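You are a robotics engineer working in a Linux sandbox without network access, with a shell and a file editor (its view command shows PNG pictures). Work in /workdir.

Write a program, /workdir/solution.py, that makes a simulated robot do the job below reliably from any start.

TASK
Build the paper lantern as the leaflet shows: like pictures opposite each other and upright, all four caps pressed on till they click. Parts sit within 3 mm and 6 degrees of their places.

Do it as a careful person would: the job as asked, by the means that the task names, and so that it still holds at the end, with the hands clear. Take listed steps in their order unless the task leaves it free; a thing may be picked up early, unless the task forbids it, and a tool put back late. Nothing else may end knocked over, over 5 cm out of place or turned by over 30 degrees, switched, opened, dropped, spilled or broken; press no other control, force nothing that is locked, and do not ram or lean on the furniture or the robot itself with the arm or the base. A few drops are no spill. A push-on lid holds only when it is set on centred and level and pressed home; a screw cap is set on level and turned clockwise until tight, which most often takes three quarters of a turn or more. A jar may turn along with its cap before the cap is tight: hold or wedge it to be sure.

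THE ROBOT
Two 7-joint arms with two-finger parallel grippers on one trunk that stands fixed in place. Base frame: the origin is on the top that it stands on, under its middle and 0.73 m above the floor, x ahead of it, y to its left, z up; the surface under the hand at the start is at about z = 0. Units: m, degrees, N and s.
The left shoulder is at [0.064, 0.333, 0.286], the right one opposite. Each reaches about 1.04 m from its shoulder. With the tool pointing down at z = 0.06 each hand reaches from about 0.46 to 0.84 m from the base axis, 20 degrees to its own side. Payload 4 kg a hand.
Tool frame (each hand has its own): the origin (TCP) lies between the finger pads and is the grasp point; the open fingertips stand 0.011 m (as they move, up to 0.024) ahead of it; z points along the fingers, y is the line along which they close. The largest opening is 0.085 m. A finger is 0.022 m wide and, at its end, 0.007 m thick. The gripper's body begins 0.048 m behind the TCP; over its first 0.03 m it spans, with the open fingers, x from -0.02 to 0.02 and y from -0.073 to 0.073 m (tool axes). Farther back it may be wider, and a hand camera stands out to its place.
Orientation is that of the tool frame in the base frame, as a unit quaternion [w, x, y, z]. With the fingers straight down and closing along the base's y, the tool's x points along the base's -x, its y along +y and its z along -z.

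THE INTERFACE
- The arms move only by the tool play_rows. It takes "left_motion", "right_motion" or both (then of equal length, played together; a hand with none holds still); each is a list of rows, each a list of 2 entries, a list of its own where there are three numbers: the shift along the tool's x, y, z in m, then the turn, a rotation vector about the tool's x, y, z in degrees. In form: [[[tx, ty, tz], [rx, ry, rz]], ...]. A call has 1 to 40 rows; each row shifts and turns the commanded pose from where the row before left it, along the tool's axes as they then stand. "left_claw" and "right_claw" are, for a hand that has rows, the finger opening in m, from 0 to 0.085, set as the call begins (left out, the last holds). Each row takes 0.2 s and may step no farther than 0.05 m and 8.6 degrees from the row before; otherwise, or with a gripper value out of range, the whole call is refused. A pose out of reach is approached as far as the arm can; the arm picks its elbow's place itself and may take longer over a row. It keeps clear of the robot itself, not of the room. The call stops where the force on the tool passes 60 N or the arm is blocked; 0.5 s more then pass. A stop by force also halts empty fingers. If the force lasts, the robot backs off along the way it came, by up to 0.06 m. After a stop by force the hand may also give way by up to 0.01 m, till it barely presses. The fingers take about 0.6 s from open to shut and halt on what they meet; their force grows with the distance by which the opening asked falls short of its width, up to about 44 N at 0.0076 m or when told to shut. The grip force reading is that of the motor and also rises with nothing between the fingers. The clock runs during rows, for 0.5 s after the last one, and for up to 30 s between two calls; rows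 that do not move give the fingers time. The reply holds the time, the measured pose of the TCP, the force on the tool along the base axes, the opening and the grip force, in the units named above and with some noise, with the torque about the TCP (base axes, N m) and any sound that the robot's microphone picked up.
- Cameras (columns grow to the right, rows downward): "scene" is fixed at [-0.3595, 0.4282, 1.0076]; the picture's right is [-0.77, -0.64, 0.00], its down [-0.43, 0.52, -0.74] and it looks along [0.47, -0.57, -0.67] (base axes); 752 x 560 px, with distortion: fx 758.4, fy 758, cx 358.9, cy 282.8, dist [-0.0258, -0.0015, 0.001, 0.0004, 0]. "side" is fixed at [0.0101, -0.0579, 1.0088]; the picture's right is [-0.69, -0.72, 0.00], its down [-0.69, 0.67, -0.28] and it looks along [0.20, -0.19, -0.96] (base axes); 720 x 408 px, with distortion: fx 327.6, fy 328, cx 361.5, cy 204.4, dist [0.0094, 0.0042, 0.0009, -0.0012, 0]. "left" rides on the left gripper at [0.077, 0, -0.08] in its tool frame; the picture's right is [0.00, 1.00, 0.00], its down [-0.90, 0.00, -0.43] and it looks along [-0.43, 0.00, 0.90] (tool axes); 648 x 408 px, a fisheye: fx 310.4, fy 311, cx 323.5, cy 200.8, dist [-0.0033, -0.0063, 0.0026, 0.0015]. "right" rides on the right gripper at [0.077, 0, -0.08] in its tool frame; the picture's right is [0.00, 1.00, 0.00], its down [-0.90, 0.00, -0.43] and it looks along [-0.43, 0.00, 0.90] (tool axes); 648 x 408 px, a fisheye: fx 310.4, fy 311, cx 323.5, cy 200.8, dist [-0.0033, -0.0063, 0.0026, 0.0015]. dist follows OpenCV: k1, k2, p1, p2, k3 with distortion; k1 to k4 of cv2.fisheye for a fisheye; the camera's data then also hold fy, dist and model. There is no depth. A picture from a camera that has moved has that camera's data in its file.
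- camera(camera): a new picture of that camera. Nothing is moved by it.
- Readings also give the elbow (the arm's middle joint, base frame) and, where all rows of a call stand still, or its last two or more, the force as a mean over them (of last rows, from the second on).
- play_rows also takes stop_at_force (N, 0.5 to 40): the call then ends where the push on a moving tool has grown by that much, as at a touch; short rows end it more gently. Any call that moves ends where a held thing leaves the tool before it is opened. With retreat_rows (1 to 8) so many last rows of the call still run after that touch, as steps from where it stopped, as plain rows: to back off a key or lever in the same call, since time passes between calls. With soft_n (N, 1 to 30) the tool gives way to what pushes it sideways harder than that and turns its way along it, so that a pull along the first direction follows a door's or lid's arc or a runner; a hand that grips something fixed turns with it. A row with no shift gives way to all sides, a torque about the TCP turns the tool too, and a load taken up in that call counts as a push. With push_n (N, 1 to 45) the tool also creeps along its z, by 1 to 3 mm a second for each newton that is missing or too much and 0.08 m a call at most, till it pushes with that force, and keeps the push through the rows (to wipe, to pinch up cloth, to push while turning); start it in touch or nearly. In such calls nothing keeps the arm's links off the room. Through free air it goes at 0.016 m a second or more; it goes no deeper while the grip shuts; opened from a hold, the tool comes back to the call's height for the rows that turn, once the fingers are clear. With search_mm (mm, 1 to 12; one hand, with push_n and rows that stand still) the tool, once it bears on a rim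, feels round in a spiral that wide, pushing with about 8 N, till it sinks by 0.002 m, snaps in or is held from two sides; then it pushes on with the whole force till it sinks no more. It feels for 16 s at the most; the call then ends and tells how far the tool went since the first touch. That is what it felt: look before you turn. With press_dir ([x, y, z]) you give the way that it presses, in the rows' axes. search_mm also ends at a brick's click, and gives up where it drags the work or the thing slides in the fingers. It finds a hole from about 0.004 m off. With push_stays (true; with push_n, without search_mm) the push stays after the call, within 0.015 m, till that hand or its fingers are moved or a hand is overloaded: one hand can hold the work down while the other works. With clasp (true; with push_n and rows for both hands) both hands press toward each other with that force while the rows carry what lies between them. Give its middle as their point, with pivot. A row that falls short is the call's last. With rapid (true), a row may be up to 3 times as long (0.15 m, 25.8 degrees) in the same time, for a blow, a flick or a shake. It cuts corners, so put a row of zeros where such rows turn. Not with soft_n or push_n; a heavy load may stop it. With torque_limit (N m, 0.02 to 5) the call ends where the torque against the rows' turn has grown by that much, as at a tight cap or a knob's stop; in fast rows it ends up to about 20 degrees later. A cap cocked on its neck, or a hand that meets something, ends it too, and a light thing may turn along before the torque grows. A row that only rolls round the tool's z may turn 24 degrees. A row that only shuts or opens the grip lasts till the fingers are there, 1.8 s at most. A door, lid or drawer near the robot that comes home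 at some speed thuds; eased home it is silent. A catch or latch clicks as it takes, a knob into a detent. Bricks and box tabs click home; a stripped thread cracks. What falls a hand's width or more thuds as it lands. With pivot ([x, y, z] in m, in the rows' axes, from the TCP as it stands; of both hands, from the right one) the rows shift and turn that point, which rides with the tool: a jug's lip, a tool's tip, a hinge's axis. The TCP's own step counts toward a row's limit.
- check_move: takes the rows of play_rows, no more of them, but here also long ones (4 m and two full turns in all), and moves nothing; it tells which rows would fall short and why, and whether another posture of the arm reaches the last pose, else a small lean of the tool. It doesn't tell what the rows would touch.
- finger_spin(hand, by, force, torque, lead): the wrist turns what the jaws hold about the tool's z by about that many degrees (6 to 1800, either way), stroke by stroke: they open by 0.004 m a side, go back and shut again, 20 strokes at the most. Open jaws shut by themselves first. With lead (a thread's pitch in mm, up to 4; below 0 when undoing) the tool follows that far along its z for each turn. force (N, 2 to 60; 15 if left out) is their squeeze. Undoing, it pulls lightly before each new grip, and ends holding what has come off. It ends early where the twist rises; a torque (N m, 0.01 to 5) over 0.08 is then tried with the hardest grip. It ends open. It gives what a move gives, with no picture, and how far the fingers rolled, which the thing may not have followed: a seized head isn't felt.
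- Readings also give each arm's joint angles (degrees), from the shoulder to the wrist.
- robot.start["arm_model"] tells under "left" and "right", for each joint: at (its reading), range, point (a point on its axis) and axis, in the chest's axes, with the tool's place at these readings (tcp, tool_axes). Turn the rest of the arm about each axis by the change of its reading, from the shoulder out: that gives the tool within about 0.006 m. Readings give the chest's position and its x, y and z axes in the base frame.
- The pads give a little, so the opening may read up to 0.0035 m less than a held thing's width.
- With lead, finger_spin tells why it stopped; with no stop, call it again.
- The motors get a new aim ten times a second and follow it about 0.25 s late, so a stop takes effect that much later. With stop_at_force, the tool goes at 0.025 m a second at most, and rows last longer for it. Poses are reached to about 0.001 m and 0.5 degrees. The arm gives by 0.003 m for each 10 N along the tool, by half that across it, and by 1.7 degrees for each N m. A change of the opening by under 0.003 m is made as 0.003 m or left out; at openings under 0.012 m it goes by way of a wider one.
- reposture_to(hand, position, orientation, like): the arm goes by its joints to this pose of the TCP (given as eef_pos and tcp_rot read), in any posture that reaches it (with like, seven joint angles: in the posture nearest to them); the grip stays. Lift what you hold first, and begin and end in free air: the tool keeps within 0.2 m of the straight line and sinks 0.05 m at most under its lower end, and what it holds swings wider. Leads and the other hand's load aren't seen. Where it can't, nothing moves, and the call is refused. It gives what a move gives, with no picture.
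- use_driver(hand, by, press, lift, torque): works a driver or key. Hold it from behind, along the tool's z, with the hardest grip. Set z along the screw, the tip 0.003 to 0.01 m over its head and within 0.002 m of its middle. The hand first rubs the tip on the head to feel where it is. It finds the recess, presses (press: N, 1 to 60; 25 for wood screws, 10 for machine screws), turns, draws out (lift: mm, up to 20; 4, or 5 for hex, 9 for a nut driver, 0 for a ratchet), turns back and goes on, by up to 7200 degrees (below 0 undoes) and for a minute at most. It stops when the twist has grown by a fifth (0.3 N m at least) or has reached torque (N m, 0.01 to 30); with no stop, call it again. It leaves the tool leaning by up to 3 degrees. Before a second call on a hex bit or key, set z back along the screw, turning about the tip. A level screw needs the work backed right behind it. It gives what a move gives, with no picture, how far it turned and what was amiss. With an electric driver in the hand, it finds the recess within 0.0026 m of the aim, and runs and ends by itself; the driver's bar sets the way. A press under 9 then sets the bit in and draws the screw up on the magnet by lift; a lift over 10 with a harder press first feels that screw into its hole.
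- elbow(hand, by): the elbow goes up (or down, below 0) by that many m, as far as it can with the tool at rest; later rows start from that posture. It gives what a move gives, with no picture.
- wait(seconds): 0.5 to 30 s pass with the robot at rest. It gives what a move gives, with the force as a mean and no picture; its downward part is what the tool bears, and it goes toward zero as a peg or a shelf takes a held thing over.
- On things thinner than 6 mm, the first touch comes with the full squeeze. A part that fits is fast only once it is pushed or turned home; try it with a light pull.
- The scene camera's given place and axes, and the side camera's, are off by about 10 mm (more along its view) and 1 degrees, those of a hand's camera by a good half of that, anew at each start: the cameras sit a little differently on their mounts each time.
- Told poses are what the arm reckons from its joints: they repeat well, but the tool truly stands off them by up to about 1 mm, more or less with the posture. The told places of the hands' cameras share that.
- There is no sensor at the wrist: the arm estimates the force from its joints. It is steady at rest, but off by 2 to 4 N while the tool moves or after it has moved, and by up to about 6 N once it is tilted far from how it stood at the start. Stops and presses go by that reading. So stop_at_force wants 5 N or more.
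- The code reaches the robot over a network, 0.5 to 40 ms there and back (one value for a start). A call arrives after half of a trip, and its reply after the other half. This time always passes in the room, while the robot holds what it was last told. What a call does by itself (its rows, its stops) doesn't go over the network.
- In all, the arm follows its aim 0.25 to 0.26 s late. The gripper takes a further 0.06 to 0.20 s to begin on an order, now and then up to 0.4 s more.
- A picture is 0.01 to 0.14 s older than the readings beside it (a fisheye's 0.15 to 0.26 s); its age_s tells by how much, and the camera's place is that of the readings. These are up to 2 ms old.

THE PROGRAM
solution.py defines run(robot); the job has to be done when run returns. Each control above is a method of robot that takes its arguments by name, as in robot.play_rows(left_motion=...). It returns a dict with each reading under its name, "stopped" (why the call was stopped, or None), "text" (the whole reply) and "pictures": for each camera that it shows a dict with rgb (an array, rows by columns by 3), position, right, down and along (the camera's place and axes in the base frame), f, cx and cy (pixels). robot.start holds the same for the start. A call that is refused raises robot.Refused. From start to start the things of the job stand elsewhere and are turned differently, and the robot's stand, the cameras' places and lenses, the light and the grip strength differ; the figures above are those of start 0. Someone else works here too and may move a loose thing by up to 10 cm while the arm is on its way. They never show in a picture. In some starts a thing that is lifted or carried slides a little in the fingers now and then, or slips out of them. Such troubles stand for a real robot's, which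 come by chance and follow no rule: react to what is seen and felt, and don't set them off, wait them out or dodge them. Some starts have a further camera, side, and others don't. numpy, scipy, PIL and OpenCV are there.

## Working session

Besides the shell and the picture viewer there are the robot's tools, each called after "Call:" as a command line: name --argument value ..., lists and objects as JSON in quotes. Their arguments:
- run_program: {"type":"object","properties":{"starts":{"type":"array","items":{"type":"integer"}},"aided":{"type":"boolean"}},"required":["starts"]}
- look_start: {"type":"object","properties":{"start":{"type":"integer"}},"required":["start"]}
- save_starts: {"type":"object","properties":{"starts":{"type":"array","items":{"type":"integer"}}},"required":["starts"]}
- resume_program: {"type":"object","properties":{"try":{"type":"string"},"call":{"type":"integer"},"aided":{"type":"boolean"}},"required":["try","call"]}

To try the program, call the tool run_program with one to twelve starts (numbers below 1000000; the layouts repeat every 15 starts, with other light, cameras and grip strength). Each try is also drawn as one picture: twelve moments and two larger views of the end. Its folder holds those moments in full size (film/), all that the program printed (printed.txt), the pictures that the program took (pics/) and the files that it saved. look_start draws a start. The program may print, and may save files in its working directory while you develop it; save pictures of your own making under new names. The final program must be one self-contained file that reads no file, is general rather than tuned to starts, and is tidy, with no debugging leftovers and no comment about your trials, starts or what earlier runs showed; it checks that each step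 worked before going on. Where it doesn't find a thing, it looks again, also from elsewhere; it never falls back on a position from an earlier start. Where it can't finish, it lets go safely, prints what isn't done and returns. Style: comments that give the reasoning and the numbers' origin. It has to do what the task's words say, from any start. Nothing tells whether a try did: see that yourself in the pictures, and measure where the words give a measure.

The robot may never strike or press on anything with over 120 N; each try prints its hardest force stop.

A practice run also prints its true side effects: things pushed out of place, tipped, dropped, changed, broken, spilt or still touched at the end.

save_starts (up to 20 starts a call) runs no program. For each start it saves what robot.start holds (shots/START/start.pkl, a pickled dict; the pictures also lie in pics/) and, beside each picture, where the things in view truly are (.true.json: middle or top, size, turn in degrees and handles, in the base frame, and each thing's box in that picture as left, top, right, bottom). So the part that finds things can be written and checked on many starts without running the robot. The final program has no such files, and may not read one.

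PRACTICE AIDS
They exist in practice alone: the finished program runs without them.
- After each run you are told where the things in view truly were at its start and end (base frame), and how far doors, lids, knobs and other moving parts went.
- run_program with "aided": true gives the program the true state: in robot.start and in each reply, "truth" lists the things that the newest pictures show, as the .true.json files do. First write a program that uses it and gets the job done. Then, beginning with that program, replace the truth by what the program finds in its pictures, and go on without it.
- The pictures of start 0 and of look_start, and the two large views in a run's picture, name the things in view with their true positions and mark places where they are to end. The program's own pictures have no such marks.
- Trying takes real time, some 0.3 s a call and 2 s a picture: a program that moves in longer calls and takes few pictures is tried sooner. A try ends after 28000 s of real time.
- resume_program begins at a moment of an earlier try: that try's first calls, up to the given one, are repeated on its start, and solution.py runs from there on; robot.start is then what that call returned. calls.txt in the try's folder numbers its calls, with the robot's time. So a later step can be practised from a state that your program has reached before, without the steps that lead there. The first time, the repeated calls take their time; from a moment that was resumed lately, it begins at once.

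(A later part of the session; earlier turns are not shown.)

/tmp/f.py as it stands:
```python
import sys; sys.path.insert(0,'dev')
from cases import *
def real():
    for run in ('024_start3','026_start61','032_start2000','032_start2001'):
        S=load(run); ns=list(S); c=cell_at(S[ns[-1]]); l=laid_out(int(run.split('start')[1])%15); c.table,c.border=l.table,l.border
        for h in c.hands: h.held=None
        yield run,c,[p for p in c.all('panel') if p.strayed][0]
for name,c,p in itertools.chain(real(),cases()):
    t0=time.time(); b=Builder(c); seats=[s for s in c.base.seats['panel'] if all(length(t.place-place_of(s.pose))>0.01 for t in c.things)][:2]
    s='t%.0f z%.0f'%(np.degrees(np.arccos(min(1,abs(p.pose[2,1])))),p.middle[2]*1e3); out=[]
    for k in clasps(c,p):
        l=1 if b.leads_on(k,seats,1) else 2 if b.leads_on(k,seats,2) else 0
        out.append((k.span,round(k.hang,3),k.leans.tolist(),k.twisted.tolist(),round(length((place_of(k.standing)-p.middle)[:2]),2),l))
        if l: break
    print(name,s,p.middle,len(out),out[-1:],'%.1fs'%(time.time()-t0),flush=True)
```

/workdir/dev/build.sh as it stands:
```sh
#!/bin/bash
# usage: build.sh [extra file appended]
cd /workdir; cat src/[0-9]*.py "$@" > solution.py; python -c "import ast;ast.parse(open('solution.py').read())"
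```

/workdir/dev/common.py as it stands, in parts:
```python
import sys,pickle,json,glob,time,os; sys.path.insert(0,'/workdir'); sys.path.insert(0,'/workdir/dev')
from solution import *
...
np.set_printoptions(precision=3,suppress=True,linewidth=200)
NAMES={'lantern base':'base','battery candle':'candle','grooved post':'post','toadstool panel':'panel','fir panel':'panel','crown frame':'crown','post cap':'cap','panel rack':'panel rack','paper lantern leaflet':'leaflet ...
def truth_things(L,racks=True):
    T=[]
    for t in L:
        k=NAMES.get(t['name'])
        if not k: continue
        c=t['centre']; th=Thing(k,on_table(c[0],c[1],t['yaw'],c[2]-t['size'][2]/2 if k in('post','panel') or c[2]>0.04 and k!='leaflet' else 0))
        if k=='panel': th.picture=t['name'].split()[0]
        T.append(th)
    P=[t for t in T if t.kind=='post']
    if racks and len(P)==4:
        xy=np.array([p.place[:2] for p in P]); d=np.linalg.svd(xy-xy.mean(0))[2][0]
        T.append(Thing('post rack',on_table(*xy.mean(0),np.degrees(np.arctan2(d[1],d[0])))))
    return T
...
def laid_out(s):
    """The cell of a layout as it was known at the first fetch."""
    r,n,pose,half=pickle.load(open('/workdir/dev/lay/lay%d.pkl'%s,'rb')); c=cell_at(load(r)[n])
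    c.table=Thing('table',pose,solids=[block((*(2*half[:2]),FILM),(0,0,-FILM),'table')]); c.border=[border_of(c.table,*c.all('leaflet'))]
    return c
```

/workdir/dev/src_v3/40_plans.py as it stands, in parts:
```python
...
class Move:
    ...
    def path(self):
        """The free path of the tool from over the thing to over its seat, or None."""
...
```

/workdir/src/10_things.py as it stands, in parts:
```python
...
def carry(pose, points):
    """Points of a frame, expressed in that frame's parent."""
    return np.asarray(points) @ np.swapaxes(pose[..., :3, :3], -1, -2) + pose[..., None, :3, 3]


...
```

```bash
cd /workdir && ls -t dev | tr '\n' ' '; echo; grep -il "pinch\|recess" dev/* 2>/dev/null; for f in $(grep -il "pinch" dev/*.py 2>/dev/null | head -5); do echo "--- $f"; grep -i -m5 "pinch" $f | cut -c1-200; done; for n in 025 027 031 033 034 035 036 037 038 040 041 042 043 044 045 046 047 054 055 056 058 059 060; do for r in runs/${n}_*; do [ -f $r/printed.txt ] && echo "$r: $(grep -v '^ ' $r/printed.txt | head -3 | cut -c1-70 | tr '\n' '|')"; done; done
```

```text
trace.py src_v3 twist.py exp18.py exp15.py plan_clasps.py plan_why.py clasp_free.py case.sh show.sh exp17.py ed.py exp16.py clasp_twist.py clasp0.py exp14.py feas2.py exp13.py cases.py drop4.py bench_slide.py 45_panel_A.py src_v2 raise1.py raise0.py exp12.py lay bl.sh bench_land.py bench_find.py bf.sh falls.pkl falls.py solution_run048.py solution_ctx_start.py exp10.py exp11.py exp9.py exp8.py exp7.py exp6.py exp5.py common.py exp4.py judge.py exp3.py drop.py exp2.py resume.py exp_panel.py src_v1 slides.py feas.py extra_truth build.sh mont.py exp_full_aided.py __pycache__ lib0.py cam0.py layouts.py 
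dev/exp2.py
dev/exp3.py
dev/solution_ctx_start.py
dev/solution_run048.py
--- dev/exp2.py
    # corner pinch
        hand.play([STILL] * 3, 0.058); print('pinch', hand.reading('opening'), hand.reading('grasp_force'), _truth('panel'))
--- dev/exp3.py
        hand.play([STILL] * 3, op); print('pinch', op, hand.reading('opening'), hand.reading('grasp_force'), hand.reading('contact_force'), _truth('panel'))
runs/025_start3: table -0.0013395512802831973 [-0.1, -0.8, 6.0]|bar 0.004060448719716805 [0.0, -1.3, 3.3]|paper 0.004060448719716805 [-0.3, -2.6, 3.2]|
runs/027_start3: (-0.0050587449344892755, 1, 0, 0)|(-0.0050587449344892755, 1, 0, 180)|(-0.00041681179621360157, 1, 1, 0)|
runs/031_start1002: [('cap', array([ 0.381, -0.231,  0.169]), True), ('cap', array([ 0.447|Going on after this: a cap did not click|Going on after this: a cap did not click|
runs/033_start3: before 0.0801 [0.4, -0.2, -0.4] [([0.534, -0.155, 0.003], -4.0, 90)]|pressed [ 0.535 -0.155  0.018] [-1.0, -0.5, 6.2] [([0.534, -0.155, 0.0|moved (-0.03, 0, 0) 0 0 [ 0.508 -0.155  0.018] -94 [3.1, -0.5, 3.6] [(|
runs/034_start0: [([0.45, 0.231, 0.003], -179.0, 90)] 146|END lantern base [0.272, -0.188, 0.013] -66.0 0|END battery candle [0.03, -0.193, 0.036] 2.0 0|
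runs/035_start0: hover [0.449 0.262 0.017] lean 2 [1.1, -0.8, -0.5] 0.0823 0.1 [([0.45,|pushed [0.45  0.251 0.017] lean 2 [-0.3, -2.1, -0.9] 0.0823 0.1 [([0.4|pressed [0.45  0.251 0.016] lean 2 [-0.2, 0.3, 3.3] 0.0823 0.4 [([0.45|
runs/036_start0: hover [0.45  0.262 0.017] lean 2 [0.3, -0.5, 1.1] 0.0823 0.0 [([0.45, |pushed [0.449 0.251 0.018] lean 2 [0.8, 0.9, 0.1] 0.0823 0.0 [([0.45, |pressed [0.449 0.25  0.015] lean 3 [-3.0, -1.2, 7.2] 0.0832 3.9 [([0.4|
runs/037_start0: hover [0.467 0.231 0.017] lean 2 [1.3, -0.6, -1.1] 0.0823 0.0 [([0.45,|pushed [0.458 0.231 0.017] lean 2 [1.3, -0.3, 1.1] 0.0823 0.0 [([0.446|pressed [0.458 0.231 0.015] lean 3 [1.5, 0.7, 4.6] 0.0829 1.5 [([0.446|
runs/038_start0: hover [0.468 0.232 0.017] lean 3 [2.2, 1.7, 0.9] 0.082 0.1 [([0.45, 0.|pushed [0.458 0.231 0.017] lean 2 [2.5, 0.7, 1.9] 0.0823 0.0 [([0.444,|pressed [0.458 0.232 0.015] lean 2 [3.4, 1.0, 4.6] 0.0823 1.1 [([0.444|
runs/040_start0: [0.45, 0.231, 0.003] -179.0 [0.267 0.028 0.   ] 88.73730494228674|touch [0.52  0.233 0.02 ] lean 0 [0.7, 0.4, 5.7] 0.0504 [([0.45, 0.231|ground -0.0010987149378375236|
runs/041_start0: [0.45, 0.231, 0.003] -179.0 [0.267 0.028 0.   ] 88.73730494228674|touch [0.521 0.233 0.02 ] lean 0 [1.0, 1.1, 6.2] 0.0504 [([0.45, 0.231|ground -0.0012987149378375258|
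runs/042_start0: variant 0.05 0.001 0.0003 0.003 3|arc [0.287 0.07  0.149] lean 0 [0.9, 0.7, 1.0] 0.0504 [([0.289, 0.144,|end [0.287 0.07  0.179] lean 0 [1.1, 1.8, 1.3] 0.0504 [([0.289, 0.144,|
runs/043_start0: variant side 0.05 0 0.001|0 want z 2.7 [293.1 230.6  21.5] lean 0.4 [0.9, 0.6, 0.3] 0.0501 [([0.|0 want z 2.7 [292.9 228.1  21.4] lean 0.4 [0.8, 0.7, -0.7] 0.0504 [([0|
runs/044_start0: stop down (array([448.1, 412.6, 174.4]), [0.8, 1.5, 1.6]) (array([451.|True|lifter down (array([448.8, 311.8,  24.4]), [1.0, -0.7, 0.4]) (array([4|
runs/045_start0: stop down (array([448. , 412.2, 174. ]), [2.4, 0.4, 0.6]) (array([451.|True|lifter down (array([449.3, 311.5,  24.5]), [0.3, -1.4, 0.6]) (array([4|
runs/046_start0: x 0 [(np.float64(-0.4), 2.1), (np.float64(-0.4), 3.6), (np.float64(-0.|x 10 [(np.float64(-1.1), 1.0), (np.float64(-1.1), 3.2), (np.float64(-1|x 20 [(np.float64(-0.9), -0.9), (np.float64(-1.3), 1.9), (np.float64(-|
runs/047_start0: stop down (array([447.6, 413.5, 171.9]), [1.1, 0.4, 0.0]) (array([451.|True|lifter down (array([448.3, 313.4,  23.4]), [1.1, 0.6, 2.7]) (array([45|
runs/054_start0: slack [-3.19   1.195 36.787] 21.69055662305982|stop down (array([448. , 378.3, 175.5]), [0.9, -0.5, 0.9]) (array([451|True|
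runs/055_start0: slack [40.946 43.084 18.35 ] 24.204136248198296|stop down (array([445.7, 378.6, 178. ]), [0.5, 0.8, 2.1]) (array([437.|True|
runs/056_start0: slack [40.946 43.084 18.35 ] 24.204136248198296|stop down (array([445.7, 378.3, 177.8]), [-1.0, 1.1, 1.9]) (array([437|True|
runs/058_start0: down [487.9 283.2  17. ] [0.5, -0.3, 4.8] 0.068 0.8 [([0.45, 0.231, 0.|up a bit [487.6 283.3  19.7] [0.1, 0.0, -0.9] 0.068 0.0 [([0.45, 0.231|shut [487.7 283.3  20.1] [0.9, -0.8, 0.8] 0.056 0.5 [([0.448, 0.229, 0|
runs/059_start0: 10 [(36, np.float64(0.03620910230211863), 0, 8, 10, 8, -10), (36, np.f|sunk 0.002249472113828175|sunk 0.001349472113828177|
runs/060_start0: 11 [(20, np.float64(0.010993898962083908), 0, 0, -10, 0, -10), (30, np|sunk -0.0009289043458030818|sunk -0.0015289043458030817|
```

```bash
cd /workdir && for f in exp2 exp3 exp5 exp6 exp7 exp8 exp9 exp10 exp11 exp12 raise0 raise1 45_panel_A exp13 exp14; do echo "--- $f $(wc -l < dev/$f.py)"; grep -m4 '#\|"""' dev/$f.py | cut -c1-170; done; sed -n 1,22p dev/45_panel_A.py; cut -c1-170 runs/058_start0/printed.txt | head -14
```

```text
--- exp2 28
    # push and lift without a stop
    # corner pinch
--- exp3 23
--- exp5 17
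--- exp6 15
    # lean it toward +y over the open table and let go
--- exp7 25
--- exp8 41
--- exp9 26
--- exp10 46
--- exp11 20
--- exp12 45
--- raise0 26
    # guard calibration
--- raise1 30
--- 45_panel_A 135
# ------------------------------------------------------------------------ a panel that has fallen
# Lying flat, a panel is wider than the jaws. So one hand's shut fingers back its foot, while the other presses
# the end of a pad on its top edge and raises it like a strut. Past upright it tips onto the second finger.
# These poses are given from the middle of its foot, with x pointing away from its top and z up.
--- exp13 22
        corner = G @ shift(-0.13, 0.052) @ turn('z', -45)       # x points into the panel
--- exp14 52
    F = on_table(c[0], c[1], wrap(yaw, 90)) @ shift(0, _OFF)      # x across the panel; top toward +y


# ------------------------------------------------------------------------ a panel that has fallen

# Lying flat, a panel is wider than the jaws. So one hand's shut fingers back its foot, while the other presses
# the end of a pad on its top edge and raises it like a strut. Past upright it tips onto the second finger.
# These poses are given from the middle of its foot, with x pointing away from its top and z up.
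SPAN = 0.055            # between the two fingers; the second then reaches farthest in under the top edge
ALONE = 66              # from this tilt on the table's friction holds the foot, and the backing hand leaves
TIPPED, CAUGHT = 96, 122        # the tilts at which the panel is let go, and at which it is caught
RAISERS = list(itertools.product((0, 15, -15, 30, -30, 45, -45), (1, -1)))      # sideways lean, side of the camera
BACKERS = (45, -45, 35, -35, 60, -60)       # sideways lean, which takes this hand's body out of the other's way
FORK = 0.07             # opening of the fingers that push a panel along by one edge
TURNING = 0.15          # tighter round a bend than this, one of them would leave the edge


def tilted(tilts):
    """The pose of a panel that is raised by so many degrees."""
    return turn('y', np.subtract(tilts, 90)) @ shift(0.0027) @ turn('z', 90)


def raising(lean, side, tilts):
  [5] t=245.9 elbow  ['left hand out of reach, approached as far as the arm can: row 1'] [0.4858, 0.2847, 0.0688] F [0.0, -1.1, 1.3] 0.068 0.1
down [487.9 283.2  17. ] [0.5, -0.3, 4.8] 0.068 0.8 [([0.45, 0.231, 0.003], -179.0, 90)]
up a bit [487.6 283.3  19.7] [0.1, 0.0, -0.9] 0.068 0.0 [([0.45, 0.231, 0.003], -179.0, 90)]
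shut [487.7 283.3  20.1] [0.9, -0.8, 0.8] 0.056 0.5 [([0.448, 0.229, 0.003], -179.0, 90)]
later [487.7 283.3  20.1] [0.9, -0.8, 0.9] 0.056 0.0 [([0.448, 0.229, 0.003], -179.0, 90)]
lifted [487.8 282.9  38.8] [0.5, 1.1, -0.9] 0.056 0.1 [([0.447, 0.228, 0.003], -179.0, 90)]
later [487.5 282.9  38.4] [0.5, 1.1, -0.9] 0.056 0.1 [([0.447, 0.228, 0.003], -179.0, 90)]
down [495.5 290.4  22.9] [2.2, -2.0, 5.9] 0.0381 0.2 [([0.447, 0.228, 0.003], -179.0, 90)]
up a bit [495.  290.6  25.6] [-0.6, 0.4, -1.0] 0.0381 0.1 [([0.447, 0.228, 0.003], -179.0, 90)]
shut [495.4 290.1  24.7] [0.2, -0.5, -0.7] 0.0 35.2 [([0.434, 0.212, 0.003], -177.0, 90)]
later [495.4 290.1  24.7] [0.2, -0.5, -0.7] 0.0 35.8 [([0.434, 0.212, 0.003], -177.0, 90)]
lifted [495.6 290.4  45.2] [0.2, -0.3, -0.4] 0.0 35.3 [([0.434, 0.212, 0.003], -177.0, 90)]
later [495.2 289.9  45.4] [0.1, 0.0, -0.5] 0.0 35.1 [([0.434, 0.212, 0.003], -177.0, 90)]
down [467.1 261.5  22.7] [1.7, 0.0, 2.7] 0.058 0.4 [([0.434, 0.212, 0.003], -177.0, 90)]
```

```bash
cd /workdir && dev/build.sh && cat > /tmp/lay.py <<'EOF'
import sys; sys.path.insert(0,'/workdir/dev')
from common import *
ims=[]
for s in range(15):
    c=laid_out(s); im=np.full((330,330,3),255,np.uint8)
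    def px(p): p=np.asarray(p); return np.int32(np.c_[165-p[:,1]*150,230-p[:,0]*150])
    for t in [c.table]+c.things:
        for so in t.solids:
            if so.mark: continue
            P=carry(t.pose,so.points); h=cv2.convexHull(px(P))
            col={'table':(230,200,170),'leaflet':(200,200,200),'base':(0,0,120),'panel rack':(0,140,255),'post rack':(0,200,255)}.get(t.kind,(60,120,60))
            cv2.fillConvexPoly(im,h,col)
    for h in c.hands:
        f=px([h.arm.foot])[0]; cv2.circle(im,tuple(f.tolist()),8,(0,0,0),-1); cv2.circle(im,tuple(f.tolist()),int(0.75*150),(150,150,150),1)
    cv2.circle(im,(165,230),5,(0,0,0),-1); cv2.putText(im,str(s),(5,20),0,0.7,(0,0,0),2); cv2.rectangle(im,(0,0),(329,329),(0,0,0))
    ims.append(im)
cv2.imwrite('/tmp/lay.png',np.vstack([np.hstack(ims[i:i+5]) for i in range(0,15,5)]))
EOF
OPENBLAS_NUM_THREADS=1 python /tmp/lay.py; head -12 dev/feas2.py | cut -c1-200; sed -n 1,87p src/20_arms.py
```

```text
import sys; sys.path.insert(0,'dev')
from bench_slide import *
from cases import *
G=0.03
def scoops(p):
    """tool poses in the panel frame, final grip direction, mismatch"""
    up=np.sign(p.pose[2,1]) or 1; out=[]
    for h in QUARTERS:     # 0: top edge
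        half,wide=(0.065,0.052) if h%180==0 else (0.052,0.065)
        for along in np.arange(-0.05,0.051,0.0125):
            if abs(along)>wide-0.006: continue
            for psi in range(-45,46,15):
# ------------------------------------------------------------------------------ arms and free room

def fingertips(opening):
    """How far the fingertips stand ahead of the TCP: they swing on links 57 mm long."""
    return np.sqrt(0.05715 ** 2 - (opening / 2 - 0.0049) ** 2) - 0.032


def hand_balls(opening):
    """The hand and wrist as balls (x, y, z, radius) in the tool frame, drawn round their outline."""
    tip, gap, balls = fingertips(opening), opening / 2, []
    for side in (-1, 1):
        balls += [(x, side * (gap + 0.004), tip - 0.004, 0.004) for x in (-0.008, 0, 0.008)]
        balls += [(x, side * (gap + 0.007), tip - back, 0.007)
                  for x in (-0.005, 0.005) for back in (0.013, 0.024, 0.035)]
        balls += [(x, side * (gap + out), tip - 0.05, 0.011) for x in (-0.007, 0.007) for out in (0.009, 0.022)]
        balls += [(0, side * (0.039 + 0.55 * gap), tip - 0.072, 0.016),
                  (0, side * (0.052 + 0.2 * gap), -0.075, 0.016)]
    balls += [(0, y, z, 0.021) for y in (-0.022, 0, 0.022) for z in (-0.069, -0.092)]       # palm
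    balls += [(0, 0, z, 0.043) for z in (-0.128, -0.165, -0.2, -0.24, -0.28)]               # body and wrist
    balls += [(0.083, 0, -0.1, 0.022), (0.055, 0, -0.118, 0.012)]                           # camera
    balls += [(-0.043, 0, -0.104, 0.025)]                                                   # box opposite
    balls += [(0.058, y, -0.157, 0.022) for y in (-0.03, 0, 0.03)]                          # wrist module
    return np.array(balls)


def gap_to_rod(points, start, end, radius):
    """Distance of points (..., n, 3) from a rod with round ends (..., 3)."""
    start, along = start[..., None, :], (end - start)[..., None, :]
    share = np.clip(((points - start) * along).sum(-1) / (along ** 2).sum(-1), 0, 1)
    return length(points - start - share[..., None] * along) - radius


def gaps_to(things, points, radii, far=0.04, table=True):
    """Distance of balls from the things and the table; exact up to far."""
    flat, radii = points.reshape(-1, 3), np.broadcast_to(radii, points.shape[:-1]).ravel()
    low = np.flatnonzero(flat[:, 2] - radii < 0.3 + far)
    gaps = flat[:, 2] - radii if table else np.full(len(flat), far)
    for thing in things:
        near = low[length(flat[low] - thing.place) < thing.radius + radii[low] + far]
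        for solid in thing.solids if len(near) else ():
            if not solid.mark:
                local = np.abs(carry(inverse(thing.pose @ solid.frame), flat[near]))
                if solid.round:
                    local[:, 0], local[:, 1] = np.hypot(local[:, 0], local[:, 1]), -1
                out = local - solid.half
                gap = length(np.maximum(out, 0)) + np.minimum(out.max(1), 0) - radii[near]
                gaps[near] = np.minimum(gaps[near], gap)
    return gaps.reshape(points.shape[:-1])


class Arm:
    """Shoulder, elbow and wrist of one arm. Angles count about +z and +y of the upright arm."""

    THICK = 0.055       # radius that takes in the links and their joint housings

    def __init__(self, model, chest):
        points, axes = np.array(model['point']) + chest, np.array(model['axis'])
        self.shoulder = np.array([points[0, 0], points[0, 1], points[1, 2]])
        self.foot = self.shoulder * (1, 1, 0)
        links = np.diff([self.foot, points[1], points[3], points[5], np.array(model['tcp']) + chest], axis=0)
        self.upper, self.fore, self.hand = length(links[1:])
        self.signs = np.ones(7)
        self.signs[::2] = np.sign((axes[::2] * links).sum(1))
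        self.low, self.high = np.array(model['range']).T

    def chain(self, q):
        """Elbow, wrist and tool pose for rows of joint angles."""
        q = np.asarray(q, float).T
        elbow = shift(*self.shoulder) @ turn('z', q[0]) @ turn('y', q[1]) @ turn('z', q[2]) @ shift(z=self.upper)
        wrist = elbow @ turn('y', q[3]) @ turn('z', q[4]) @ shift(z=self.fore)
        tool = wrist @ turn('y', q[5]) @ turn('z', q[6] + 180) @ shift(z=self.hand)
        return place_of(elbow), place_of(wrist), tool

    def solve(self, tool):
        """Joint angles with the elbow straight up; out of reach, the elbow comes out stretched."""
        x, y, z = np.moveaxis(place_of(tool) - self.hand * tool[..., :3, 2] - self.shoulder, -1, 0)
        span = x * x + y * y + z * z - self.upper ** 2 - self.fore ** 2
        bend = np.arccos(np.clip(span / (2 * self.upper * self.fore), -1, 1))
        lean = (np.arctan2(np.hypot(x, y), z)
                - np.arctan2(self.fore * np.sin(bend), self.upper + self.fore * np.cos(bend)))
        swing = np.arctan2(y, x)
        m = turn('y', -np.degrees(lean + bend)) @ turn('z', -np.degrees(swing)) @ tool @ turn('z', 180)
        return np.degrees(np.stack([swing, lean, 0 * lean, bend, np.arctan2(m[..., 1, 2], m[..., 0, 2]),
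                                    np.arccos(np.clip(m[..., 2, 2], -1, 1)),
                                    np.arctan2(m[..., 2, 1], -m[..., 2, 0])], -1))

    def slack(self, q):
```

View /tmp/lay.png

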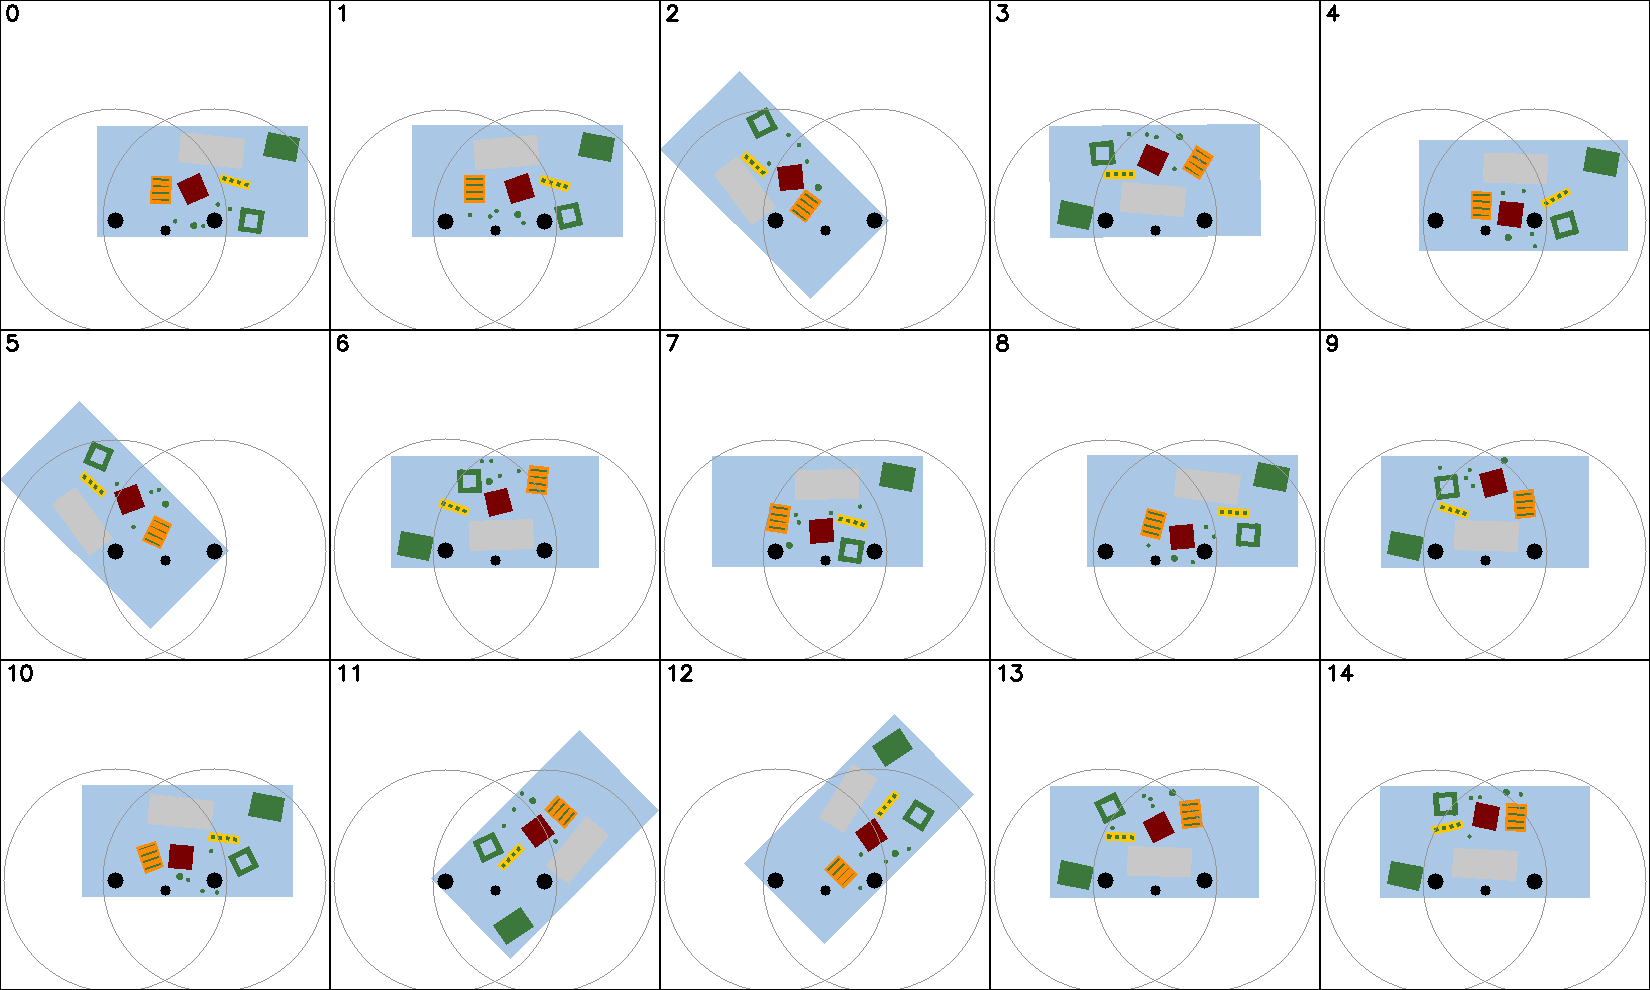

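```bash
cd /workdir && dev/build.sh && wc -l src/*.py solution.py && awk 'length>120' src/*.py | head; python -m pyflakes solution.py 2>&1 | head; cp solution.py dev/solution_run083.py; ls dev
```

```text
   309 src/10_things.py
   248 src/20_arms.py
   464 src/30_vision.py
   239 src/40_plans.py
   310 src/50_hands.py
   460 src/60_cell.py
   271 src/65_clasp.py
   424 src/70_job.py
  2725 solution.py
  5450 total
python3.13: No module named pyflakes
45_panel_A.py
__pycache__
bench_find.py
bench_land.py
bench_slide.py
bf.sh
bl.sh
build.sh
cam0.py
case.sh
cases.py
clasp0.py
clasp_free.py
clasp_twist.py
common.py
drop.py
drop4.py
ed.py
exp10.py
exp11.py
exp12.py
exp13.py
exp14.py
exp15.py
exp16.py
exp17.py
exp18.py
exp2.py
exp3.py
exp4.py
exp5.py
exp6.py
exp7.py
exp8.py
exp9.py
exp_full_aided.py
exp_panel.py
extra_truth
falls.pkl
falls.py
feas.py
feas2.py
judge.py
lay
layouts.py
lib0.py
mont.py
plan_clasps.py
plan_why.py
raise0.py
raise1.py
resume.py
show.sh
slides.py
solution_ctx_start.py
solution_run048.py
solution_run083.py
src_v1
src_v2
src_v3
trace.py
twist.py
```

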